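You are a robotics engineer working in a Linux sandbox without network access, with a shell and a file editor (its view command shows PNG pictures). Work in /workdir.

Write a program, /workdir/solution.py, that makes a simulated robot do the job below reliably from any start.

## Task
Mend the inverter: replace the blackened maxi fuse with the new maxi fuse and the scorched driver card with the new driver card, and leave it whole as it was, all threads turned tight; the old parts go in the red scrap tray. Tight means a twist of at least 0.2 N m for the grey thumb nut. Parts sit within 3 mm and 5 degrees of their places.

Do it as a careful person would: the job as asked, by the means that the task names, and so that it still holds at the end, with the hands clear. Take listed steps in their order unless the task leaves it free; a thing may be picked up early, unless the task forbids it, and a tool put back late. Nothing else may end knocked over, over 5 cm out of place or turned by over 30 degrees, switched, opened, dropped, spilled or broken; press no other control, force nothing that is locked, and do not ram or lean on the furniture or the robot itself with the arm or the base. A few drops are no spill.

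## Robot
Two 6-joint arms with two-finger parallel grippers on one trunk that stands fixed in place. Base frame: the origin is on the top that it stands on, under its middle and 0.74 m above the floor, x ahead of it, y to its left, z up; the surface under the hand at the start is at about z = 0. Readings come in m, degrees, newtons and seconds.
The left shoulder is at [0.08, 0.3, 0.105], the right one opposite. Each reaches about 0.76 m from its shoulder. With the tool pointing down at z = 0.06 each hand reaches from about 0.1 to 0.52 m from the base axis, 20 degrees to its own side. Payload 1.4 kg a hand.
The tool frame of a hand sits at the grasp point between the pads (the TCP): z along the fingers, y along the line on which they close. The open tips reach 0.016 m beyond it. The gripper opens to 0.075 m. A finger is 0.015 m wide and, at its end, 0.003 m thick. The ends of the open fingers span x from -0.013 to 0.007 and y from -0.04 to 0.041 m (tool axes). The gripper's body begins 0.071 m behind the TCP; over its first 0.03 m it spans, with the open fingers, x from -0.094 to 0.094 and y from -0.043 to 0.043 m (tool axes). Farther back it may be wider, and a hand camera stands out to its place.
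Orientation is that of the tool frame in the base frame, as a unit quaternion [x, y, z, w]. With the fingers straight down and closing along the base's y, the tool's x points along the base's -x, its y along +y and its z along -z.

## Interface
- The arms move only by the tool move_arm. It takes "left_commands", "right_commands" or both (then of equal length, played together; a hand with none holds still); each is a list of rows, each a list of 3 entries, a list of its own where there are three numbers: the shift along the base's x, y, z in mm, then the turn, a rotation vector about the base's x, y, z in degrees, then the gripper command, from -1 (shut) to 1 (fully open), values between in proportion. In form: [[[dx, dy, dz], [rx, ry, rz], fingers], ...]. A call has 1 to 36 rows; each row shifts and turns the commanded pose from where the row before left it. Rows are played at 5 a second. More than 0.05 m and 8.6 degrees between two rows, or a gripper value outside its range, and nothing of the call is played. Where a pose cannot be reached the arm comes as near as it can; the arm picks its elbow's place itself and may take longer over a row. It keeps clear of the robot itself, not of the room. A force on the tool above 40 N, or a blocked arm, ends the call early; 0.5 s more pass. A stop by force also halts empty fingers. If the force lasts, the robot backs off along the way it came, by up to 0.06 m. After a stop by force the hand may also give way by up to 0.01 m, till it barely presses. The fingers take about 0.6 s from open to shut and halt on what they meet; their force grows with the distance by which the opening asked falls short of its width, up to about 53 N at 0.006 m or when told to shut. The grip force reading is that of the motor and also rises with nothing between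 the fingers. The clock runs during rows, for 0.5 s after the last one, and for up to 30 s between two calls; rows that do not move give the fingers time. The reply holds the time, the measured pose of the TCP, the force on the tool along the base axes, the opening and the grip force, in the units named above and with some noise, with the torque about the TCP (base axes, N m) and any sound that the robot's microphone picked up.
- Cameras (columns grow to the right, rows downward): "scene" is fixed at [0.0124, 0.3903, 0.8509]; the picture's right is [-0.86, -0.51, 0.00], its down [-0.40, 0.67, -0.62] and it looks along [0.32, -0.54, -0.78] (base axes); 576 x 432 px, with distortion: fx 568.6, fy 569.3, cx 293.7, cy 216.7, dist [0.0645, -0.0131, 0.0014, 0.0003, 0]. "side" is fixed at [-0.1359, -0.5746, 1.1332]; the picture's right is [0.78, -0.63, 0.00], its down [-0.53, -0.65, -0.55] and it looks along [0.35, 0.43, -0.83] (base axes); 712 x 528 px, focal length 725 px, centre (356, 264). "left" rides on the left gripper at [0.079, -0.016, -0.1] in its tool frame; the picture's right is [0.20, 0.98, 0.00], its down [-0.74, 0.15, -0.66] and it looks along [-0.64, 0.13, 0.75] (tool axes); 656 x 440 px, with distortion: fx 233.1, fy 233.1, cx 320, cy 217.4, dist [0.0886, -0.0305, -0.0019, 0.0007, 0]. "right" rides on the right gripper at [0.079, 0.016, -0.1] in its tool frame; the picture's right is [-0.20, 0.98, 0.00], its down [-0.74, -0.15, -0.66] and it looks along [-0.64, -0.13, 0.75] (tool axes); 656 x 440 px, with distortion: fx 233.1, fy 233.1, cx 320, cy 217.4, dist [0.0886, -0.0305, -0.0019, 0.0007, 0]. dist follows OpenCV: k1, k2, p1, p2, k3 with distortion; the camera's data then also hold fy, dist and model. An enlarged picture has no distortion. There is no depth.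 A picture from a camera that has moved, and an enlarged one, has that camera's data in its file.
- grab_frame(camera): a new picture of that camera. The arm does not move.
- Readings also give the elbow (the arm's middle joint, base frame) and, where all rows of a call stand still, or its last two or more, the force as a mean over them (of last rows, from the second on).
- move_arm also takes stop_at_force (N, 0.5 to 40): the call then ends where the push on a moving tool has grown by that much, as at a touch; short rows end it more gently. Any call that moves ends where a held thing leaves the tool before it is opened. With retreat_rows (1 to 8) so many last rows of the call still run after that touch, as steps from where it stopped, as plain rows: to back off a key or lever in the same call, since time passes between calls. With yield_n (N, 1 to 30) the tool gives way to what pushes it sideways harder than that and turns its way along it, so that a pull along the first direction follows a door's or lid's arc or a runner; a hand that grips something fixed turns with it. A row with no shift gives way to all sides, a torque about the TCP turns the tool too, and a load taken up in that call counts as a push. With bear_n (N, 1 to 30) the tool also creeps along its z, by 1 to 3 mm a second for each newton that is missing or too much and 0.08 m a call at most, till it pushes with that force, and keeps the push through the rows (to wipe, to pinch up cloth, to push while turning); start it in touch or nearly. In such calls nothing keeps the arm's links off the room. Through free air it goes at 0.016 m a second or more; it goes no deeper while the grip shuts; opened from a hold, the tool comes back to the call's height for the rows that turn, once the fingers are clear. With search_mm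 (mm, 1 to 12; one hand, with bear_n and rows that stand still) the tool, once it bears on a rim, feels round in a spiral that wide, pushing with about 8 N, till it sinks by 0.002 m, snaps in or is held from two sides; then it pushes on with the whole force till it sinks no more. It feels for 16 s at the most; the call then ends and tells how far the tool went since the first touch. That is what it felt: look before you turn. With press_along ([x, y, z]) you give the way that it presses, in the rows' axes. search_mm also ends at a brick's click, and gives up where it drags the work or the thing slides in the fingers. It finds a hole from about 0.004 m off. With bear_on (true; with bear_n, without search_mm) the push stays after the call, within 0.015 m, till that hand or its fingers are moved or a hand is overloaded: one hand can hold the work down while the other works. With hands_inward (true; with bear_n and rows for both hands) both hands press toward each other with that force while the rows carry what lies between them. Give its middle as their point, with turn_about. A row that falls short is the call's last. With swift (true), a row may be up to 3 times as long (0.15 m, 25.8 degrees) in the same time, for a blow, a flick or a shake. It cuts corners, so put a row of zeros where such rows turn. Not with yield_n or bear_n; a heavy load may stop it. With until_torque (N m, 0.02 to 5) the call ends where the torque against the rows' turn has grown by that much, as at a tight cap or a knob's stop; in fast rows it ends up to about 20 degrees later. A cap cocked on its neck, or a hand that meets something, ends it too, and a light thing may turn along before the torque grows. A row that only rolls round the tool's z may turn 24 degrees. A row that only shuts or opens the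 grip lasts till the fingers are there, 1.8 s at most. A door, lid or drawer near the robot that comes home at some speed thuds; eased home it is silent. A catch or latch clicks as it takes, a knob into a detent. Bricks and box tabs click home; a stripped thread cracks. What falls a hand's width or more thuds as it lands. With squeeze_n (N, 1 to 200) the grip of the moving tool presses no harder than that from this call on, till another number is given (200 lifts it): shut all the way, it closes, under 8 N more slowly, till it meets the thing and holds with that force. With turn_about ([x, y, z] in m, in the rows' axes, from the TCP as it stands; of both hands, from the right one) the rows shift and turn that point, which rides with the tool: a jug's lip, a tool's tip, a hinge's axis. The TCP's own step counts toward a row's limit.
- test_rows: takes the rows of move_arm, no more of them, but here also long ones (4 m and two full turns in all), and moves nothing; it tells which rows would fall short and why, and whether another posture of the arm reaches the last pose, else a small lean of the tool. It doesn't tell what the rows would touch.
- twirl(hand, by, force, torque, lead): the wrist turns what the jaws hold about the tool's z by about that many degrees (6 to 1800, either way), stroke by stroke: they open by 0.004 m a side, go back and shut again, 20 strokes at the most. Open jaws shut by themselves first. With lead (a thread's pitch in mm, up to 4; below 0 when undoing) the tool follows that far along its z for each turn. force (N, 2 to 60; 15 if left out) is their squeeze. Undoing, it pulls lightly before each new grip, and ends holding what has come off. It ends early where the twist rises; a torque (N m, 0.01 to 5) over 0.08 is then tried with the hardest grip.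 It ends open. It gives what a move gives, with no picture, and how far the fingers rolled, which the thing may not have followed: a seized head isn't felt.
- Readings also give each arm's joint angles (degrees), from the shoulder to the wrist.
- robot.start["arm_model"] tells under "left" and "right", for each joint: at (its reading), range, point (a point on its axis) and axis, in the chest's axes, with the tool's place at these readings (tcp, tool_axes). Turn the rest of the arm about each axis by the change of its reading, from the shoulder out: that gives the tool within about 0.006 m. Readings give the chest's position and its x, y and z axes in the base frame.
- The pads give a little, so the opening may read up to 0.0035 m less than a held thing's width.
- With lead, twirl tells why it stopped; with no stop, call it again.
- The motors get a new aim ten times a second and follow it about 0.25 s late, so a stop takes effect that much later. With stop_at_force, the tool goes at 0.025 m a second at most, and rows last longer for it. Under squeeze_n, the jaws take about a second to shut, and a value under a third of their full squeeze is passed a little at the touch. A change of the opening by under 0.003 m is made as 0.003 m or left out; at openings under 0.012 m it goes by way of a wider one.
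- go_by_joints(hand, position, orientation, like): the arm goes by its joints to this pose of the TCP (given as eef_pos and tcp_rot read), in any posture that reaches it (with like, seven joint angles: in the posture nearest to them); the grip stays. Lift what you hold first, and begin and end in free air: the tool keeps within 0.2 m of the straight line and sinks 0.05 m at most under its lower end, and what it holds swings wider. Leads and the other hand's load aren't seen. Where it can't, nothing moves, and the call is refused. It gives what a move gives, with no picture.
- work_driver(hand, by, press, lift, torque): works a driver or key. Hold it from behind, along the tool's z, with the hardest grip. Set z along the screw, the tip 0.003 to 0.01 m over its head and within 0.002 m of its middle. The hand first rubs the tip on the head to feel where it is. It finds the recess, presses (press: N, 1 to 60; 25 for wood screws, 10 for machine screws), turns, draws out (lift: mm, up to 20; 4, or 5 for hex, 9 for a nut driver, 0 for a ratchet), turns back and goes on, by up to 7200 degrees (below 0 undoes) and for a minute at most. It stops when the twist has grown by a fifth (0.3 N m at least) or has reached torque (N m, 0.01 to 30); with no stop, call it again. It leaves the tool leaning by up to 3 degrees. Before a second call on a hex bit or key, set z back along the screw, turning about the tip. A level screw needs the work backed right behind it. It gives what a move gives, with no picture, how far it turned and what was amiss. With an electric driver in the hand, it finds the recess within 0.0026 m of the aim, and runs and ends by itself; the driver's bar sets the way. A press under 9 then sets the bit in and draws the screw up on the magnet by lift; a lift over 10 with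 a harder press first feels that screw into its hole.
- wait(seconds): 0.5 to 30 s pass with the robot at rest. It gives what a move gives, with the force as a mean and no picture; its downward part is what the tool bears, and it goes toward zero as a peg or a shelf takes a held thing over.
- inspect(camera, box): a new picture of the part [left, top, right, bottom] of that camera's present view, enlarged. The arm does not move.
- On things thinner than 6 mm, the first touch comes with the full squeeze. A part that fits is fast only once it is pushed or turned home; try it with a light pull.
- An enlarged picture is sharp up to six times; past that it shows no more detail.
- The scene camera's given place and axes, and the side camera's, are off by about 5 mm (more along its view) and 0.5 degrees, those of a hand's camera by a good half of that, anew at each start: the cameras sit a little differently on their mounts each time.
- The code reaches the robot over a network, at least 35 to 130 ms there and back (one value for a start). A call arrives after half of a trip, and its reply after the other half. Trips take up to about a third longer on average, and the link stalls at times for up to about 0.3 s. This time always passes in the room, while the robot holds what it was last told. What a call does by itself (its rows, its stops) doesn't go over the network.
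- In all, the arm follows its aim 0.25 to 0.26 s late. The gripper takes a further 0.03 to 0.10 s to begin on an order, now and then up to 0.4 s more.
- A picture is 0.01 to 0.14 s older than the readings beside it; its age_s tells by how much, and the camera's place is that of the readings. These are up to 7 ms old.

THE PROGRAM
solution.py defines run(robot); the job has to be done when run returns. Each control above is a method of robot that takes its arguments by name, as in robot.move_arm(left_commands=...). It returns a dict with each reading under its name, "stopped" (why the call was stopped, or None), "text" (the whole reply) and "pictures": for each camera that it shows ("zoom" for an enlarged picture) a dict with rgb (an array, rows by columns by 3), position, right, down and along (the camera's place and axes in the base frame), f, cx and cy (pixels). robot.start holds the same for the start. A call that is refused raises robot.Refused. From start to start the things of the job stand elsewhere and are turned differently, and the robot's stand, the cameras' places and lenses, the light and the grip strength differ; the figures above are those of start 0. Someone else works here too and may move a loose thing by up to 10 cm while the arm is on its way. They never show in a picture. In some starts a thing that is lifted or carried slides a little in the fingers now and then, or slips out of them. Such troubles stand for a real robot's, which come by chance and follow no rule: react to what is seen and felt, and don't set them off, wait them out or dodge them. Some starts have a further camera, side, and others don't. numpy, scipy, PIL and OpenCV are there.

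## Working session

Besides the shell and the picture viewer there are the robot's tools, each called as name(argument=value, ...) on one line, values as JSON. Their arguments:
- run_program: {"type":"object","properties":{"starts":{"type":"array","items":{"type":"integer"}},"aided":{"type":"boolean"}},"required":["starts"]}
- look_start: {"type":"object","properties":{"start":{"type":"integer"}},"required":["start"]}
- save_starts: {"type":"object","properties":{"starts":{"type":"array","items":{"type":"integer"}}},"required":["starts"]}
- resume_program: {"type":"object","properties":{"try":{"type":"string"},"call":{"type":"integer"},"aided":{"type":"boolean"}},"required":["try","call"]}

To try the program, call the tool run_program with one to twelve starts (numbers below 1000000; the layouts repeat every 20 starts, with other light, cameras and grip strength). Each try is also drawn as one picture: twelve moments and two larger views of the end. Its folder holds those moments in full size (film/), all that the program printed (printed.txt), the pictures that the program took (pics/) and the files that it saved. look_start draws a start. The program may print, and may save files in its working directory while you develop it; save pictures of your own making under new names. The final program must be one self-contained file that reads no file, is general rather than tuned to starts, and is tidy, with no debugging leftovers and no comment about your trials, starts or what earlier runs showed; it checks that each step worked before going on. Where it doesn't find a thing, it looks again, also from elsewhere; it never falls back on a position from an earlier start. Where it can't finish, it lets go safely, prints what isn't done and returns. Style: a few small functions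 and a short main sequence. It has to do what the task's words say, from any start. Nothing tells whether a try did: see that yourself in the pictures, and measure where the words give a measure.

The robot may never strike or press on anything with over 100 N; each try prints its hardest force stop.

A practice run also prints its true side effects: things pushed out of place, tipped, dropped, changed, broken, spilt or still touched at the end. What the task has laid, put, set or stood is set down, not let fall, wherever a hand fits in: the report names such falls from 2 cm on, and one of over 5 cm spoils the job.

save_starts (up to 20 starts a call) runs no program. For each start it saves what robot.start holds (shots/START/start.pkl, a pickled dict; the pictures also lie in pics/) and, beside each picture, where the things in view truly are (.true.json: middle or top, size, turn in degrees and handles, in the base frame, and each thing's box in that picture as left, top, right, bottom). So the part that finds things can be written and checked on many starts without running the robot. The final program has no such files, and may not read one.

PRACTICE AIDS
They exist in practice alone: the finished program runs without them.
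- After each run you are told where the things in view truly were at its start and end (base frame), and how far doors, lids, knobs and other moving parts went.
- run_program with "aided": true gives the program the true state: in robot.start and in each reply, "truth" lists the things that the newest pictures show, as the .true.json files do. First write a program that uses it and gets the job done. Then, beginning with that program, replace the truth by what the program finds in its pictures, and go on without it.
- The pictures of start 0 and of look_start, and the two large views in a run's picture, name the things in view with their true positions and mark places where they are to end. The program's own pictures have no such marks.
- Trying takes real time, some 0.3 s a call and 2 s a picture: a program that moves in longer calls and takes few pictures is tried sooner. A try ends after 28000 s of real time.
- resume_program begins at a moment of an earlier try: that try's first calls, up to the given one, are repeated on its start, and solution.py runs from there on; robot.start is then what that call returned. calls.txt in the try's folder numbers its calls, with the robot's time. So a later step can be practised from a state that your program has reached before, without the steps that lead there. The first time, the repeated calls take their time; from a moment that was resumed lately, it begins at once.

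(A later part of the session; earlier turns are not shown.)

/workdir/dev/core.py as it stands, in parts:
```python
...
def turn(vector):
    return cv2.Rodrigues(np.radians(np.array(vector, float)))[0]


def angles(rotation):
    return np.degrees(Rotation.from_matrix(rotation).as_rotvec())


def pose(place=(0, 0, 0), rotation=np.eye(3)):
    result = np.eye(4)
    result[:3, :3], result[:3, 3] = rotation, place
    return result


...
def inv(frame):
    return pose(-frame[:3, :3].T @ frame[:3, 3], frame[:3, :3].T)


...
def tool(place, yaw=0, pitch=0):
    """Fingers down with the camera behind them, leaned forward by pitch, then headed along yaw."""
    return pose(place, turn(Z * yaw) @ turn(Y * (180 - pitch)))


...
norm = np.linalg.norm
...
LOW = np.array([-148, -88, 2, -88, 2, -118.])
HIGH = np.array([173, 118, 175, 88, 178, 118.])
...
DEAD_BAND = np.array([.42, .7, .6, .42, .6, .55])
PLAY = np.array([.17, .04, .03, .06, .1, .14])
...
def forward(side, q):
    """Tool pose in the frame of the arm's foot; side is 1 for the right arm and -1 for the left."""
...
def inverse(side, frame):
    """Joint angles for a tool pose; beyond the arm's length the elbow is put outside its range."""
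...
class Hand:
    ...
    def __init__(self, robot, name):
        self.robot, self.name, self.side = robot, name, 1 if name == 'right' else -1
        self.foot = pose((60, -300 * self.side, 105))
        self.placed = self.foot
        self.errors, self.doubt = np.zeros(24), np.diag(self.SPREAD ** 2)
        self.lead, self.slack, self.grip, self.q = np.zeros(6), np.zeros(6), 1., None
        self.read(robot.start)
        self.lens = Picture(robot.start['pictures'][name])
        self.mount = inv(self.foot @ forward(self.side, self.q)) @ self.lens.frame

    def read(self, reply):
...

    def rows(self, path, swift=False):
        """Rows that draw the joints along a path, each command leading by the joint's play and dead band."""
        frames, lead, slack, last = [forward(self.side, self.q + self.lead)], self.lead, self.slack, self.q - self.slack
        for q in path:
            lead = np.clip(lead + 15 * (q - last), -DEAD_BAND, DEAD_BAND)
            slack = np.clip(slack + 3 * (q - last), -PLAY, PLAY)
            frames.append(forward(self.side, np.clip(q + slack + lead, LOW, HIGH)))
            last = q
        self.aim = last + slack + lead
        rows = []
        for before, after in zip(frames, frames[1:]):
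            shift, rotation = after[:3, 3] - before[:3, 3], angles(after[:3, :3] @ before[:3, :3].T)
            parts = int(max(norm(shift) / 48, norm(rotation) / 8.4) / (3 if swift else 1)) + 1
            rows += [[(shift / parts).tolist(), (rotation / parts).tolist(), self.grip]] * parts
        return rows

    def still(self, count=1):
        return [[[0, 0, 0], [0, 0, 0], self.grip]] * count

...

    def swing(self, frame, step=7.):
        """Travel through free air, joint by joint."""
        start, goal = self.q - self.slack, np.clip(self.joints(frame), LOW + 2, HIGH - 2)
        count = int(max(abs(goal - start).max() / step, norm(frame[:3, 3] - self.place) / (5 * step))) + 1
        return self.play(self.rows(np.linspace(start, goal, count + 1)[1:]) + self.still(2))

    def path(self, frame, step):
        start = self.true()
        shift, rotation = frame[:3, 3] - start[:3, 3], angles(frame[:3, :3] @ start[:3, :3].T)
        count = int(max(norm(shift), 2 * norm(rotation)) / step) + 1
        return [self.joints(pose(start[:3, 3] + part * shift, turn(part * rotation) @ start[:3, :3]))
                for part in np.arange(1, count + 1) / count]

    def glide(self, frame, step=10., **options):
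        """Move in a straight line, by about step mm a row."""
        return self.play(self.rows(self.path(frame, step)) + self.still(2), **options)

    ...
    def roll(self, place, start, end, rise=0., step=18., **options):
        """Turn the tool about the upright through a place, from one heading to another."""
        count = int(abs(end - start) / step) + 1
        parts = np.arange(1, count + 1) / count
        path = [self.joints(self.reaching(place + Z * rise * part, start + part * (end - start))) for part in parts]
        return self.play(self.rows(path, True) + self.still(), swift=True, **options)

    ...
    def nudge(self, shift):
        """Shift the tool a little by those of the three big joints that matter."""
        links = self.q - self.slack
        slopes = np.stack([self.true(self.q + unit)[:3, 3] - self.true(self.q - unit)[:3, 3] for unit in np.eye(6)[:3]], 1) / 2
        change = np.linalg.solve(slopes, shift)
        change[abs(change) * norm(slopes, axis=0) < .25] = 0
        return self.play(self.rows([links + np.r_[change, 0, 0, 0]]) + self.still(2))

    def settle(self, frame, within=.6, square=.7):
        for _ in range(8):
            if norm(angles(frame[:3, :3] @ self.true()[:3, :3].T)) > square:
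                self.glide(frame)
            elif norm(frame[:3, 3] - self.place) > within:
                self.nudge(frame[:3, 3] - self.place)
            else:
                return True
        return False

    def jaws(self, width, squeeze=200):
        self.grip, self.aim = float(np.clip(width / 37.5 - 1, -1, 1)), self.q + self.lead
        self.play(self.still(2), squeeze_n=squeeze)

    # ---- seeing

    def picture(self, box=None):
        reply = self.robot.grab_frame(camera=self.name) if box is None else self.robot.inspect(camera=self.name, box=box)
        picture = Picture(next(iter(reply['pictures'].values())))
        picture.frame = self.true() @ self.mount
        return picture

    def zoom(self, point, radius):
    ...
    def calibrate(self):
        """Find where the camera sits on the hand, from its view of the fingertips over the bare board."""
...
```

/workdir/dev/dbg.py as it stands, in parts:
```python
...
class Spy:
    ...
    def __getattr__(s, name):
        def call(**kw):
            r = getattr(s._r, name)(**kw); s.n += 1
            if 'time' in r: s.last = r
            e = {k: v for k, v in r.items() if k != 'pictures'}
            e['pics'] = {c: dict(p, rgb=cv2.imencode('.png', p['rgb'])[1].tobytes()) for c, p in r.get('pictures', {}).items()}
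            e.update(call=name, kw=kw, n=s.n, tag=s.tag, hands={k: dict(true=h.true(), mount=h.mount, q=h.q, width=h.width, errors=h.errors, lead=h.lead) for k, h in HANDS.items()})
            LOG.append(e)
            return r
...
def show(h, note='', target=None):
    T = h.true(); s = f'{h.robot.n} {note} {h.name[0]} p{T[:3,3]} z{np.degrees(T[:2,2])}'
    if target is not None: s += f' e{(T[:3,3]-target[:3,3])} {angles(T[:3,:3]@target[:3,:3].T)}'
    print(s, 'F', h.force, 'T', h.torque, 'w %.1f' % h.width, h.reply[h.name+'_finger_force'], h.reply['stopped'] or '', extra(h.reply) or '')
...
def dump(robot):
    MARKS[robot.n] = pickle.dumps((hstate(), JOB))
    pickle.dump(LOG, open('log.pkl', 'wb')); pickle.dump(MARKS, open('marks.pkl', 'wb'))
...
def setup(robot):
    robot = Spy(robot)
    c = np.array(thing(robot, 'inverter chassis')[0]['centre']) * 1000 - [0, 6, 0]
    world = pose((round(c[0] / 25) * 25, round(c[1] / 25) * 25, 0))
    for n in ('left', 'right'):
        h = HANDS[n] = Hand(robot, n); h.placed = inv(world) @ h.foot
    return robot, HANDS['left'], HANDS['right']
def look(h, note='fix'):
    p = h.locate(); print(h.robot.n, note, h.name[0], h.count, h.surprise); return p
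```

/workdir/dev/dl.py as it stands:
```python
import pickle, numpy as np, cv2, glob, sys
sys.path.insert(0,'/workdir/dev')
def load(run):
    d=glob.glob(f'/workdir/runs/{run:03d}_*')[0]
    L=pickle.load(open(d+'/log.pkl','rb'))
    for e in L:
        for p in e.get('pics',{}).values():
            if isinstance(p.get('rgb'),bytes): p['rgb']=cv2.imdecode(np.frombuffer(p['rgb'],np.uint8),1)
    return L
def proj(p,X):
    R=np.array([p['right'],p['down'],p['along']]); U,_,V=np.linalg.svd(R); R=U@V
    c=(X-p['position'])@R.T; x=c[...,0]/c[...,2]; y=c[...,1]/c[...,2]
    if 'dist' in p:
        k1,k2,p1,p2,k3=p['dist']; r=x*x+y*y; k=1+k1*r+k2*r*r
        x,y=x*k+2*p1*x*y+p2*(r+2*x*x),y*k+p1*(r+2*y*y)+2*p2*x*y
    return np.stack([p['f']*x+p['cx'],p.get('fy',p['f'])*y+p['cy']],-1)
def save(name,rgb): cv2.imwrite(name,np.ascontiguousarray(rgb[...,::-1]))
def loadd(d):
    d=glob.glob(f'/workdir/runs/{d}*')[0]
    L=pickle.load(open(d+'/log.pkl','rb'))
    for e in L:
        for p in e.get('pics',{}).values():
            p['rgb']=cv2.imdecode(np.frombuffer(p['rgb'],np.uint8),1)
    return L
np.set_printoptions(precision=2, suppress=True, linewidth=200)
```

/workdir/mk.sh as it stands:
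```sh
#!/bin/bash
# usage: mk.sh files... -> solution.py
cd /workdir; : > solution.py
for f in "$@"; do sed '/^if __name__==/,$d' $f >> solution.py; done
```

```bash
cd /workdir && python3 - <<'E'
import sys,pickle,glob,collections,re
C=collections.Counter()
for f in glob.glob('runs/*/log.pkl'):
    for e in pickle.load(open(f,'rb')):
        for l in e.get('text','').split('\n'):
            if not l.startswith(('time','left_','right_','chest')): C[re.sub(r'[-\d.]+','#',l)[:250]]+=1
        C[tuple(k for k in e if not k.startswith(('left_','right_')))]+=1
for k,v in C.most_common(): print(v,k)
E
head -c 2500 runs/008_start4/printed.txt
```

```text
595 left joints allow a turn about the tool's z of: [#, #]
511 ('stopped', 'text', 'time', "left joints allow a turn about the tool's z of", 'chest position', 'chest axes', 'truth', 'pics', 'call', 'kw', 'n', 'tag', 'hands')
162 # times; it has an f, cx and cy of its own
112 taken
102 ('stopped', 'text', '3.80 times; it has an f, cx and cy of its own', 'truth', 'pics', 'call', 'kw', 'n', 'tag', 'hands')
83 right joints allow a turn about the tool's z of: [#, #]
63 ('stopped', 'text', 'taken', 'truth', 'pics', 'call', 'kw', 'n', 'tag', 'hands')
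59 ('stopped', 'text', 'time', "left joints allow a turn about the tool's z of", 'chest position', 'chest axes', 'pics', 'call', 'kw', 'n', 'tag', 'cmd', 'state')
55 ('stopped', 'text', 'time', "right joints allow a turn about the tool's z of", 'chest position', 'chest axes', 'truth', 'pics', 'call', 'kw', 'n', 'tag', 'hands')
51 stops so far: #
49 ('stopped', 'text', 'taken', 'pics', 'call', 'kw', 'n', 'tag', 'cmd', 'state')
30 ('stopped', 'text', '3.77 times; it has an f, cx and cy of its own', 'truth', 'pics', 'call', 'kw', 'n', 'tag', 'hands')
24 ('stopped', 'text', 'time', "left joints allow a turn about the tool's z of", 'chest position', 'chest axes', 'stops so far', 'pics', 'call', 'kw', 'n', 'tag', 'cmd', 'state')
21 ('stopped', 'text', 'time', "right joints allow a turn about the tool's z of", 'chest position', 'chest axes', 'stops so far', 'pics', 'call', 'kw', 'n', 'tag', 'cmd', 'state')
6 ('stopped', 'text', '5.25 times; it has an f, cx and cy of its own', 'pics', 'call', 'kw', 'n', 'tag', 'cmd', 'state')
5 ('stopped', 'text', '5.27 times; it has an f, cx and cy of its own', 'pics', 'call', 'kw', 'n', 'tag', 'cmd', 'state')
4 ('stopped', 'text', '3.20 times; it has an f, cx and cy of its own', 'pics', 'call', 'kw', 'n', 'tag', 'cmd', 'state')
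3 the right forearm leant on something, up to # N
3 right hand out of reach, approached as far as the arm can: row # (row #: joint # at its end (# is at the shoulder); short by # m and # degrees)
3 ('stopped', 'text', 'time', 'right hand out of reach, approached as far as the arm can', "right joints allow a turn about the tool's z of", 'chest position', 'chest axes', 'stops so far', 'pics', 'call', 'kw', 'n', 'tag', 'cmd', 'state')
2 ('stopped', 'text', '4.44 times; it has an f, cx and cy of its own', 'truth', 'pics', 'call', 'kw', 'n', 'tag', 'hands')
2 fingers rolled: #
2 strokes: #
2 stopped: the arm has no room for the strokes
2 ('stopped', 'text', 'time', 'chest position', 'chest axes', 'fingers rolled', 'strokes', 'truth', 'pics', 'call', 'kw', 'n', 'tag', 'hands')
2 ('stopped', 'text', 'time', "right joints allow a turn about the tool's z of", 'chest position', 'chest axes', 'pics', 'call', 'kw', 'n', 'tag', 'cmd', 'state')
2 ('stopped', 'text', '4.50 times; it has an f, cx and cy of its own', 'truth', 'pics', 'call', 'kw', 'n', 'tag', 'hands')
2 ('stopped', 'text', '4.83 times; it has an f, cx and cy of its own', 'truth', 'pics', 'call', 'kw', 'n', 'tag', 'hands')
1 stopped in row # (right hand): the arm was blocked; the commanded pose is now the measured one
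1 ('stopped', 'text', 'time', "right joints allow a turn about the tool's z of", 'the right forearm leant on something, up to 28 N', 'chest position', 'chest axes', 'stops so far', 'stopped in row 11 (right hand)', 'pics', 'call', 'kw', 'n', 'tag', 'cmd', 'state')
1 ('stopped', 'text', '5.26 times; it has an f, cx and cy of its own', 'pics', 'call', 'kw', 'n', 'tag', 'cmd', 'state')
1 ('stopped', 'text', 'time', "left joints allow a turn about the tool's z of", 'the right forearm leant on something, up to 8 N', 'chest position', 'chest axes', 'stops so far', 'pics', 'call', 'kw', 'n', 'tag', 'cmd', 'state')
1 hardest press of base, trunk or arm so far: # N
1 stopped in row # (right hand): the arm was blocked (forearm on something outside); the commanded pose is now the measured one
1 ('stopped', 'text', 'time', "right joints allow a turn about the tool's z of", 'the right forearm leant on something, up to 47 N', 'chest position', 'chest axes', 'hardest press of base, trunk or arm so far', 'stops so far', 'stopped in row 11 (right hand)', 'pics', 'call', 'kw', 'n', 'tag', 'cmd', 'state')
1 ('stopped', 'text', '5.04 times; it has an f, cx and cy of its own', 'truth', 'pics', 'call', 'kw', 'n', 'tag', 'hands')
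1 ('stopped', 'text', '4.39 times; it has an f, cx and cy of its own', 'truth', 'pics', 'call', 'kw', 'n', 'tag', 'hands')
1 ('stopped', 'text', '4.33 times; it has an f, cx and cy of its own', 'truth', 'pics', 'call', 'kw', 'n', 'tag', 'hands')
1 ('stopped', 'text', '1.72 times; it has an f, cx and cy of its own', 'pics', 'call', 'kw', 'n', 'tag', 'cmd', 'state')
1 ('stopped', 'text', '4.56 times; it has an f, cx and cy of its own', 'truth', 'pics', 'call', 'kw', 'n', 'tag', 'hands')
1 ('stopped', 'text', '4.69 times; it has an f, cx and cy of its own', 'truth', 'pics', 'call', 'kw', 'n', 'tag', 'hands')
1 ('stopped', 'text', '4.72 times; it has an f, cx and cy of its own', 'truth', 'pics', 'call', 'kw', 'n', 'tag', 'hands')
1 ('stopped', 'text', '4.55 times; it has an f, cx and cy of its own', 'truth', 'pics', 'call', 'kw', 'n', 'tag', 'hands')
1 fix l 261 [-0.38 -2.41 -2.24  0.11  2.08  2.25]
3 fix l 243 [ 0.87 -1.75  1.39  0.2   0.12  0.01]
True [ 0.57 -3.18 -2.8  -0.29 -0.11  0.02]
10 fix l 108 [-0.3  -0.02 -0.06 -0.05 -0.    0.03]
11 fix r 56 [ 5.12  2.62 -8.89  0.03 -0.34  1.18]
13 fix r 152 [ 2.67  2.94 -3.21 -0.12  0.1   1.12]
False [-27.4   57.7   45.4   29.74  16.87   3.59]
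20 fix r 166 [ 0.09  0.04 -0.   -0.02 -0.    0.03]
24 fix l 170 [ 0.8  -1.98  3.12  0.42  0.38 -0.04]
34 fix l 149 [ 0.23  0.42  0.13  0.    0.11 -0.21]
37 down l p[-51.5   86.09  99.53] z[-0.17 -0.04] e[-0.5   0.09 -0.47] [-0.04  0.17  0.3 ] F [ 1.   1.2 -2.1] T [ 0.1   0.01 -0.04] w 48.0 0.1  
mark 37 
38 shut l p[-52.28  86.4   99.81] z[-0.27  0.04] F [ 0.3  2.7 -0.2] T [ 0.04  0.02 -0.05] w 25.2 16.8  
39 rolled l p[-52.07  83.73 101.99] z[-1.55  0.44] F [ 2.2 -3.7  0.2] T [-0.25 -0.19 -0.08] w 25.3 16.1  
40 pulled l p[-52.59  84.12 102.4 ] z[-1.94  0.59] F [-1.1 -1.6 -9.1] T [-0.15 -0.13 -0.08] w 25.2 16.8  
[([-51.0, 87.0, 89.0], 106.0)]
44 back l p[-51.35  87.74 107.23] z[-1.38 -0.27] F [ 4.3 -1.1  1.6] T [-0.02  0.01  0.02] w 48.2 0.1  
45 shut l p[-51.9   87.09 107.16] z[-1.63 -0.06] F [ 4.1 -1.5  2.5] T [0.01 0.13 0.05] w 25.0 16.7  
46 rolled l p[-52.73  84.12 107.58] z[ 1.69 -0.92] F [ 1.5 -1.9  5.1] T [-0.11 -0.16 -0.11] w 25.0 16.2  
47 pulled l p[-52.92  84.23 107.93] z[ 1.46 -0.83] F [ 0.9 -1.3 -6.1] T [-0.12 -0.07 -0.07] w 25.0 16.3  
[([-51.0, 87.0, 89.0], -55.0)]
51 back l p[-50.31  89.46  97.53] z[ 0.27 -1.28] F [ 4.5 -1.7  0.7] T [ 0.01 -0.07  0.1 ] w 47.9 0.1  
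52 shut l p[-51.52  89.42  96.66] z[ 0.22 -1.36] F [ 3.1 -1.2  0.7] T [-0.05 -0.11  0.01] w 25.3 16.1  
53 rolled l p[-54.13  82.22  98.42] z[0.69 0.12] F [ 3.8 -4.2 -1.1] T [-0.16 -0.15 -0.09] w 25.3 16.6  
54 pulled l p[-54.06  82.56  98.76] z[0.46 0.2 ] F [ 3.1 -5.5 -7.2] T [ 0.    0.01 -0.09] w 25.3 16.2  
[([-51.0, 87.0, 90.0], 145.0)]
58 back l p[-48.59  91.2  107.05] z[-1.51 -0.51] F [ 3.3 -2.1  1.9] T [ 0.   -0.04  0.07] w 48.2 0.1  
59 shut l p[-49.18  91.26 106.43] z[-1.82 -0.37] F [1.7 0.9 0.7] T [-0.14 -0.06  0.03] w 25.2 16.9  
60 rolled l p[-54.13  80.25 106.7 ] z[ 1.66 -1.04] F [ 2.5 -2.4  4.8] T [-0.07 -0.1  -0.07] w 25.2 16.3  
61 pulled l p[-54.33  80.55 107.36] z[ 1.36 -0.85] F [ 0.7 -3.2 -6.7] T [-0.15 -0.11 -0.07] w 25.2 16.7  
[([-51.0, 87.0, 90.0], -16.0)]
65 back l p[-51.59  93.77  97.76] z[ 0.31 -1.99] F [ 4.1 -1.3  2.6] T [ 0.02 -0.05  0.05] w 48.2 0.0  
66 shut l p[-50.12  91.54  96.79] z[ 0.6  -2.21] F [ 4.  -0
```

```bash
cd /workdir && cat > /tmp/k.py <<'E'
import sys,pickle; sys.path.insert(0,'/workdir/dev')
from dl import *; from core import *
def jac(side,q):
    T=forward(side,q); J=[]
    for u in np.eye(6):
        T2=forward(side,q+1e-3*u); J.append(np.r_[(T2[:3,3]-T[:3,3])/1000, np.radians(angles(T2[:3,:3]@T[:3,:3].T))]/np.radians(1e-3))
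    return np.array(J).T
for run,name in (('006','left'),('008','left'),('005_start5','left'),('005_start5','right'),('005_start12','right')):
    L=pickle.load(open(glob.glob(f'/workdir/runs/{run}*')[0]+'/log.pkl','rb'))
    side=1 if name=='right' else -1; foot=pose((60,-300*side,105))
    s=np.zeros(3); Rr=np.eye(3); D=[]
    for e in L:
        if e['call']=='move_arm' and name+'_commands' in e['kw']:
            for r in e['kw'][name+'_commands']: s=s+r[0]; Rr=turn(r[1])@Rr
            T=pose(1000*np.array(e[name+'_eef_pos']),Rotation.from_quat(e[name+'_tcp_rot']).as_matrix())
            q=inverse(side,inv(foot)@T); J=jac(side,q); w=np.r_[e[name+'_wrist_force'],e[name+'_ft_torque']]
            D.append((s.copy(),Rr.copy(),q,J,w))
    def dq(v,d): return inverse(side,inv(foot)@pose(np.array([400,-300*side,130])+v[:3]+d[0],d[1]@turn(v[3:6])@turn(Y*180)))-d[2]
    def f(v): return np.concatenate([(np.linalg.solve(d[3].T,-np.radians(dq(v,d))*v[6:12])-d[4])/[.4,.4,.4,.02,.02,.02] for d in D])
    r=least_squares(f,np.r_[np.zeros(6),80,80,80,10,10,10],loss='soft_l1')
    print(run,name,len(D),r.x,'res',(r.fun.reshape(-1,6)*[.4,.4,.4,.02,.02,.02]).std(0))
    if run=='008':
        for d in D[::4]: print(dq(r.x,d), -d[3].T@d[4])
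E
python3 /tmp/k.py
```

```text
006 left 127 [-22.51   7.7    2.71  -0.23   0.25   2.01   1.54   1.11   2.01   3.9    5.84   3.65] res [2.22 0.89 1.27 0.03 0.03 0.03]
008 left 66 [-62.13  28.51  -4.46  -5.03   6.05 -62.96   4.37  -0.39   2.62   2.37  -2.4   -0.04] res [2.98 1.8  3.83 0.08 0.1  0.05]
[ -2.   -12.29  10.54   7.97   1.29 -65.09] [-0.31  0.37  1.9   1.35  0.29 -0.08]
[ -1.77 -11.95  10.04   8.35   1.32 -65.09] [-0.06  0.22  1.31  0.97  0.08 -0.01]
[  3.01 -23.42  13.85  10.16   6.72 -60.17] [-0.3  -0.52 -1.44 -0.76  0.43 -0.2 ]
[  4.52 -24.41  14.62  10.61   6.74 -59.53] [ 0.06  0.25  1.26  0.92 -0.19  0.13]
[  3.32 -23.87  14.48   9.81   6.75 -58.85] [-0.33 -0.6  -1.54 -0.86  0.32 -0.1 ]
[ -4.18  -7.83   1.74   4.42  -6.4  -66.23] [-0.55 -1.84 -2.28  0.02  0.01  0.11]
[  3.75 -24.88  15.3   10.79   7.03 -60.13] [ 0.22  0.42  1.59  0.9  -0.25  0.13]
[ -4.26  -6.01   4.5    2.18  -6.62 -66.77] [-0.39  0.7   0.78 -0.07  0.43  0.02]
[ -4.31  -8.27   2.48   5.81  -5.9  -66.78] [-0.89 -1.59 -0.66  1.04  0.39 -0.1 ]
[  2.92 -25.31  15.39  10.49   6.71 -61.43] [ 0.42  0.28  0.52  0.33 -0.24  0.01]
[ -4.74  -5.89   4.38   2.7   -6.57 -67.16] [-0.44  0.46  0.27 -0.16  0.33  0.11]
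[ -4.34  -9.02   1.83   6.96  -5.39 -66.66] [-0.86 -1.08  0.29  1.46  0.65 -0.26]
[  2.27 -25.    15.57   9.77   6.6  -62.03] [ 0.23  0.16  1.47  0.99 -0.27  0.14]
[ -4.4   -6.     4.58   2.31  -6.47 -66.6 ] [-0.38  0.47  0.55  0.07  0.37  0.06]
[ -4.24  -9.27   1.7    7.41  -5.12 -67.11] [-0.41 -2.38 -0.83  1.69  0.13 -0.26]
[  1.64 -25.08  15.39  10.14   6.52 -62.49] [ 0.23  0.45  1.23  0.72 -0.25  0.  ]
[ -4.21  -5.96   4.5    2.1   -6.44 -66.44] [-0.39  0.41  0.67  0.2   0.36  0.01]
005_start5 left 103 [-21.28   0.98 -22.22   0.4    3.52   0.82   3.75  -0.79   3.74   3.77   3.14   4.17] res [3.77 1.01 1.8  0.03 0.04 0.03]
005_start5 right 15 [-15.12 -16.94  33.29  -8.33   5.92   0.12   4.41   1.34   1.22  -1.04  -0.7    2.73] res [3.08 0.6  1.66 0.04 0.04 0.03]
005_start12 right 15 [ 77.24  11.     6.93   0.64 -14.78   1.83   7.77  -3.     5.47   1.99   2.23   2.  ] res [3.44 0.71 1.64 0.03 0.03 0.03]
```

```bash
cd /workdir && python3 - <<'E'
s=open('/tmp/k.py').read()
a=s.index("    def f(v)")
s=s[:a]+'''    r=least_squares(lambda v: np.concatenate([dq(v,d) for d in D]),np.zeros(6),loss='soft_l1')
    A=np.array([dq(r.x,d) for d in D]); B=np.array([-d[3].T@d[4] for d in D])
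    print(run,name,len(D),r.x,'sd',A.std(0))
    for j in range(6):
        p=np.polyfit(np.radians(A[:,j]),B[:,j],1); print('  ',j,p,'res',(B[:,j]-np.polyval(p,np.radians(A[:,j]))).std().round(3),'sd',B[:,j].std().round(3))
    if run=='008':
        for a,b in zip(A[::3],B[::3]): print(a,b)
'''
open('/tmp/k.py','w').write(s)
E
python3 /tmp/k.py
```

```text
006 left 127 [ -4.22  -7.75 -15.59  -1.44   0.96   0.37] sd [0.23 0.37 0.41 0.27 0.46 0.31]
   0 [30.26 -0.07] res 0.186 sd 0.221
   1 [ 0.97 -0.13] res 0.348 sd 0.348
   2 [94.98  0.18] res 0.484 sd 0.84
   3 [3.54 0.26] res 0.528 sd 0.529
   4 [7.64 0.07] res 0.134 sd 0.147
   5 [ 4.15 -0.  ] res 0.064 sd 0.067
008 left 66 [ -0.94  -8.45 -14.15  -1.06   0.9   -0.05] sd [0.73 0.94 0.94 1.15 0.89 0.94]
   0 [37.43 -0.31] res 0.272 sd 0.548
   1 [28.94 -0.09] res 0.766 sd 0.902
   2 [72.94  0.47] res 0.73 sd 1.397
   3 [5.66 0.44] res 0.712 sd 0.721
   4 [17.32 -0.02] res 0.263 sd 0.376
   5 [-2.34  0.02] res 0.114 sd 0.12
[-0.14  0.04 -0.2  -0.04  0.41 -0.4 ] [-0.31  0.37  1.9   1.35  0.29 -0.08]
[-0.    0.28 -0.59  0.33  0.45 -0.38] [-0.32  0.08  1.    0.8   0.28 -0.08]
[ 1.05 -0.33  0.92 -0.24  0.17 -0.06] [ 0.12  0.3   1.22  0.85 -0.25  0.1 ]
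[ 0.91 -0.13 -1.17 -0.1   0.13 -0.17] [ 0.44 -0.63 -0.75 -0.02 -0.21 -0.01]
[ 0.94 -0.1   0.35 -0.16  0.1  -0.19] [ 0.06  0.25  1.26  0.92 -0.19  0.13]
[ 0.13  1.58 -0.88 -0.77  0.04  0.87] [-0.21 -0.56 -1.43 -0.78  0.21 -0.09]
[ 0.8   0.21 -1.22 -1.05  0.1   0.67] [ 0.56 -0.09 -0.48 -0.4  -0.39 -0.01]
[-0.92 -1.86  0.47 -0.71  0.45  0.25] [-0.66  0.09  1.27  1.05  0.6  -0.13]
[ 0.75  0.27  0.27  0.02  0.53 -0.21] [ 0.22  0.42  1.59  0.9  -0.25  0.13]
[-0.61  1.72  0.86 -0.6   1.01  0.79] [-0.67  1.13  0.63 -0.46  0.43  0.22]
[ 0.73  0.35  0.29  0.08 -0.15 -0.25] [ 0.11  0.29  1.15  0.89 -0.21  0.14]
[-1.09  0.2  -1.44  2.64  0.68 -0.64] [-1.33 -1.68 -2.53 -0.39  0.42  0.14]
[ 1.04  0.02  0.4  -0.18  0.18 -0.37] [ 0.42  0.28  0.52  0.33 -0.24  0.01]
[-1.36  1.71  0.65  0.07  2.26  0.1 ] [-1.26  0.64  0.42 -0.34  0.78  0.18]
[ 0.79  0.15  0.28  0.65 -0.03 -0.36] [ 0.42  0.21  1.17  0.81 -0.31  0.08]
[-1.4   0.19 -2.29  4.03  2.54 -0.05] [-1.85 -1.5  -2.55 -0.6   0.79  0.24]
[ 0.97  0.18  0.46 -0.47  0.09 -0.39] [ 0.23  0.16  1.47  0.99 -0.27  0.14]
[-0.86  2.68  1.45 -0.76  3.5   0.65] [-1.04  2.14  1.82 -0.56  0.86  0.21]
[ 1.13  0.84  0.24  0.91 -0.57  0.09] [ 0.55  0.2   1.16  0.68 -0.37  0.02]
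[-1.22  0.09 -2.47  4.54  3.01 -1.23] [-2.31 -2.67 -3.69 -0.48  0.92  0.11]
[ 0.71  0.21  0.38 -0.19  0.   -0.47] [ 0.23  0.45  1.23  0.72 -0.25  0.  ]
[-0.59  2.12  0.81 -0.85  3.32  1.03] [-1.21  1.35  0.67 -0.81  0.86  0.23]
005_start5 left 103 [ -3.25  -6.32 -19.86  -0.6    0.57   0.22] sd [0.39 0.74 0.82 0.6  0.58 0.58]
   0 [31.79 -0.06] res 0.14 sd 0.257
   1 [-20.58  -0.06] res 0.291 sd 0.395
   2 [89.35 -0.07] res 0.492 sd 1.368
   3 [-38.61   0.03] res 0.726 sd 0.831
   4 [-4.56  0.04] res 0.153 sd 0.16
   5 [ 5.21 -0.02] res 0.057 sd 0.078
005_start5 right 15 [-1.35  3.7  -5.61  0.27  0.24 -0.71] sd [0.3  0.71 0.66 0.62 0.33 0.57]
   0 [20.67  0.09] res 0.129 sd 0.167
   1 [-5.41 -0.12] res 0.382 sd 0.388
   2 [88.39 -0.43] res 0.489 sd 1.125
   3 [-38.6   -0.32] res 0.588 sd 0.721
   4 [-6.24 -0.12] res 0.079 sd 0.087
   5 [2.32 0.01] res 0.045 sd 0.051
005_start12 right 15 [-4.12  5.4  -4.91  0.64  0.85 -0.31] sd [0.46 0.74 0.75 0.58 0.57 0.56]
   0 [20.32  0.09] res 0.111 sd 0.197
   1 [-18.34  -0.16] res 0.321 sd 0.399
   2 [88.22 -0.54] res 0.555 sd 1.279
   3 [-58.17  -0.27] res 0.475 sd 0.759
   4 [-3.42 -0.03] res 0.106 sd 0.112
   5 [ 4.56 -0.04] res 0.035 sd 0.057
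```

```bash
cd /workdir && python3 - <<'E'
s=open('dev/core.py').read()
s=s.replace("self.lead, self.slack, self.grip, self.q = np.zeros(6), np.zeros(6), 1., None\n        self.read(robot.start)","self.sag, self.slack, self.grip, self.q = np.zeros(6), np.zeros(6), 1., None\n        self.read(robot.start)\n        self.command = self.q")
a=s.index("    def rows(self, path"); b=s.index("    def swing(self")
s=s[:a]+'''    def commands(self, path):
        """Commands that draw the joints along a path, each leading by the joint's play and dead band."""
        lead, slack = np.clip(self.command - self.q - self.sag, -DEAD_BAND, DEAD_BAND), self.slack
        result, last = [], self.q - self.slack
        for q in path:
            lead = np.clip(lead + 15 * (q - last), -DEAD_BAND, DEAD_BAND)
            slack = np.clip(slack + 3 * (q - last), -PLAY, PLAY)
            result.append(q + slack + lead + self.sag)
            last = q
        return result

    def play(self, commands, rest=2, **options):
        """Send joint commands as rows of the tool's pose; returns why the arm stopped early, if it did."""
        rows, before, scale = [], forward(self.side, self.command), 3 if options.get('swift') else 1
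        for self.command in np.clip(np.reshape(commands, (-1, 6)), LOW + .5, HIGH - .5):
            after = forward(self.side, self.command)
            shift, rotation = after[:3, 3] - before[:3, 3], angles(after[:3, :3] @ before[:3, :3].T)
            parts = int(max(norm(shift) / 48, norm(rotation) / 8.4) / scale) + 1
            rows += [[(shift / parts).tolist(), (rotation / parts).tolist(), self.grip]] * parts
            before = after
        rows += [[[0, 0, 0], [0, 0, 0], self.grip]] * rest
        for first in range(0, len(rows), 36):
            self.read(self.robot.move_arm(**{self.name + '_commands': rows[first:first + 36]}, **options))
            if self.reply['stopped'] or 'out of reach' in self.reply['text']:
                self.command = self.q
                return self.reply['stopped'] or 'out of reach'

    def follow(self, path, **options):
        return self.play(self.commands(path), **options)

'''+s[b:]
s=s.replace("self.play(self.rows(np.linspace(start, goal, count + 1)[1:]) + self.still(2))","self.follow(np.linspace(start, goal, count + 1)[1:])")
s=s.replace("self.play(self.rows(self.path(frame, step)) + self.still(2), **options)","self.follow(self.path(frame, step), **options)")
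s=s.replace("self.play(self.rows(path, True) + self.still(), swift=True, **options)","self.follow(path, swift=True, **options)")
s=s.replace("self.play(self.rows([links + np.r_[change, 0, 0, 0]]) + self.still(2))","self.follow([links + np.r_[change, 0, 0, 0]])")
s=s.replace("""        for _ in range(8):
            if norm(angles""","""        for _ in range(8):
            lag = self.command - self.q
            self.sag = np.clip(self.sag, lag - DEAD_BAND, lag + DEAD_BAND)
            if norm(angles""")
a=s.index("    def jaws(self"); b=s.index("    # ---- seeing")
s=s[:a]+'''    def jaws(self, width, squeeze=200):
        self.grip = float(np.clip(width / 37.5 - 1, -1, 1))
        self.play([], squeeze_n=squeeze)

'''+s[b:]
open('dev/core.py','w').write(s)
s=open('dev/dbg.py').read()
s=s.replace("lead=h.lead","command=h.command, sag=h.sag")
open('dev/dbg.py','w').write(s)
E
cat > dev/e6.py <<'E'
def run(robot):
    robot,L,R=setup(robot)
    try:
        h=L; look(h); h.swing(tool((-10,240,110),0)); look(h); print(h.calibrate(), h.cal); h.jaws(0)
        for yaw in (0,80):
            f=tool((0,230,60),yaw); h.swing(f); look(h); h.settle(f); show(h,'s',f); print(h.sag)
            h.glide(tool((0,230,28),yaw)); show(h)
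            robot.tag='k'
            for z in (22,16,10,0,-10,-20): h.glide(tool((0,230,z),yaw),rest=3); show(h,'z%d'%z); look(h)
            c=h.command.copy()
            for j,u in enumerate(np.eye(6)):
                for a in (1.5,3,-1.5,-3,0): h.play([c+a*u*(1 if j in (0,3,4,5) else .6)],rest=3)
            robot.tag=''
            h.glide(f)
    finally: dump(robot)
E
./mk.sh dev/core.py dev/dbg.py dev/e6.py
```

```text
(no output)
```

run_program(starts=[4], aided=true)

```text
start 4: the program ran to its end; ended at 137 s after 115 calls; force stops 19, the hardest at 46 N; side effects: none; picture: runs/009_start4/film.png
truly, at the start (base frame, m): inverter guard middle [0.325, 0.1, 0.069], turned -90.0 degrees; inverter cover middle [0.325, 0.1, 0.067], turned -90.0 degrees; new maxi fuse middle [0.151, -0.108, 0.005], turned -124.0 degrees; new driver card middle [0.128, -0.208, 0.004], turned 93.0 degrees; grey thumb nut middle [0.274, 0.186, 0.088], turned -90.0 degrees; grey thumb nut middle [0.376, 0.186, 0.088], turned -90.0 degrees; grey thumb nut middle [0.273, 0.014, 0.088], turned -90.0 degrees; grey thumb nut middle [0.376, 0.014, 0.088], turned -90.0 degrees; inv scrap top [0.349, -0.088, 0.012], turned -126.0 degrees; inverter chassis middle [0.325, 0.106, 0.048], turned -90.0 degrees; repair kit board middle [0.375, 0.1, 0.011], turned -90.0 degrees; red scrap tray middle [0.349, -0.088, 0.021], turned -126.0 degrees; inverter leaflet middle [0.643, 0.1, 0.133], turned -90.0 degrees
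truly, at the end (base frame, m): inverter guard middle [0.325, 0.1, 0.069], turned -90.0 degrees; inverter cover middle [0.325, 0.1, 0.067], turned -90.0 degrees; new maxi fuse middle [0.151, -0.108, 0.005], turned -124.0 degrees; new driver card middle [0.128, -0.208, 0.004], turned 93.0 degrees; grey thumb nut middle [0.274, 0.186, 0.088], turned -90.0 degrees; grey thumb nut middle [0.377, 0.186, 0.088], turned -90.0 degrees; grey thumb nut middle [0.274, 0.013, 0.088], turned -90.0 degrees; grey thumb nut middle [0.377, 0.013, 0.088], turned -90.0 degrees; inv scrap top [0.349, -0.088, 0.012], turned -126.0 degrees; inverter chassis middle [0.325, 0.106, 0.048], turned -90.0 degrees; red scrap tray middle [0.349, -0.088, 0.021], turned -126.0 degrees; repair kit board middle [0.375, 0.1, 0.011], turned -90.0 degrees; inverter leaflet middle [0.643, 0.1, 0.133], turned -90.0 degrees
0.58 -3.09 -2.82 -0.26 -0.09  0.02]
12 fix l 217 [-1.2   2.81  2.08  0.11  0.11 -0.12]
18 s l p[  0.33 229.73  59.72] z[-0.3   0.01] e[ 0.33 -0.27 -0.28] [0.01 0.3  0.38] F [-1.1  0.3  1.2] T [-0.06 -0.04 -0.02] w 0.0 41.5  
[ 0.12  0.35 -0.42  0.12  0.05  0.42]
19  l p[  0.7  229.24  29.14] z[-0.01  0.  ] F [-0.8  2.   2.1] T [0.03 0.05 0.05] w 0.0 41.7  
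20 z22 l p[  1.78 229.93  23.2 ] z[-0.11 -0.01] F [ 0.9 -0.9  2.8] T [-0.02  0.06  0.04] w 0.0 41.9  
21 fix l 182 [ 0.64 -0.81  0.26  0.18 -0.13  0.15]
22 z16 l p[  1.   229.17  22.17] z[ 0.06 -0.16] F [ 0.2 -1.6  7.3] T [0.05 0.02 0.  ] w 0.0 41.9  
23 fix l 180 [-0.3  -0.01 -0.45  0.01 -0.01  0.02]
24 z10 l p[  1.35 229.18  22.31] z[ 0.12 -0.17] F [ 1.4 -2.1 13.3] T [ 0.02  0.04 -0.08] w 0.0 41.0  
25 fix l 182 [ 0.04 -0.02 -0.29  0.01  0.01  0.  ]
26 z0 l p[  1.42 229.3   21.74] z[ 0.21 -0.17] F [ 2.7 -1.1 20. ] T [-0.02  0.19 -0.14] w 0.0 41.9  
27 fix l 176 [ 0.11 -0.11 -0.76  0.   -0.01  0.  ]
28 z-10 l p[ -0.33 229.31  20.83] z[ 0.31 -0.16] F [ 1.3 -0.7 26.6] T [-0.12  0.33 -0.16] w 0.0 41.7  
29 fix l 28 [-0.04 -0.56 -0.32  0.03 -0.01  0.01]
30 z-20 l p[ -1.57 228.84  17.78] z[ 0.15 -0.04] F [ 0.5  0.1 31.3] T [-0.1   0.32 -0.13] w 0.0 41.6  
31 fix l 1 [-0.01  0.01 -0.01  0.   -0.   -0.  ]
64 fix l 231 [ 3.95  3.05  2.27 -0.38 -0.26 -0.14]
71 s l p[  0.25 230.41  60.24] z[-0.02 -0.08] e[0.25 0.41 0.24] [-0.08  0.02 -0.13] F [ 0.4 -1.3  2.6] T [-0.05  0.04  0.04] w 0.0 41.6  
[-0.05  0.08  0.13 -0.04 -0.09 -0.15]
72  l p[ -0.28 229.92  28.7 ] z[-0.27 -0.14] F [-0.4  2.   2.8] T [-0.04  0.02 -0.04] w 0.0 41.5  
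73 z22 l p[ -0.86 229.81  22.91] z[-0.52 -0.21] F [0.4 2.2 4.4] T [-0.03  0.02 -0.04] w 0.0 41.6  
74 fix l 191 [-0.14  0.24  0.05  0.02  0.08 -0.02]
75 z16 l p[ -0.98 230.02  22.56] z[-0.52 -0.29] F [1.8 2.4 9.8] T [ 0.    0.13 -0.03] w 0.0 41.5  
76 fix l 185 [ 0.01  0.06 -0.16  0.01  0.    0.  ]
77 z10 l p[ -1.17 230.    21.83] z[-0.34 -0.25] F [ 2.3  1.6 14.2] T [ 0.13  0.14 -0.03] w 0.0 41.8  
78 fix l 184 [-0.04 -0.04 -0.84  0.03 -0.01  0.  ]
79 z0 l p[ -1.5  229.94  21.7 ] z[ 0.04 -0.16] F [-0.2  2.8 22.1] T [0.19 0.26 0.02] w 0.0 42.0  
80 fix l 184 [-0.11 -0.25 -0.99  0.06 -0.03 -0.01]
81 z-10 l p[ -3.33 229.48  19.64] z[-0.17 -0.22] F [-1.7  2.2 30.2] T [0.18 0.26 0.04] w 0.0 41.8  
82 fix l 48 [-0.05 -0.3   0.22  0.01 -0.02 -0.02]
83 z-20 l p[ -3.84 229.37  17.83] z[-0.27 -0.24] F [-2.9  4.1 36.6] T [0.25 0.29 0.08] w 0.0 41.3  
84 fix l 47 [ 0.   -0.08  0.05 -0.   -0.03 -0.03]
```

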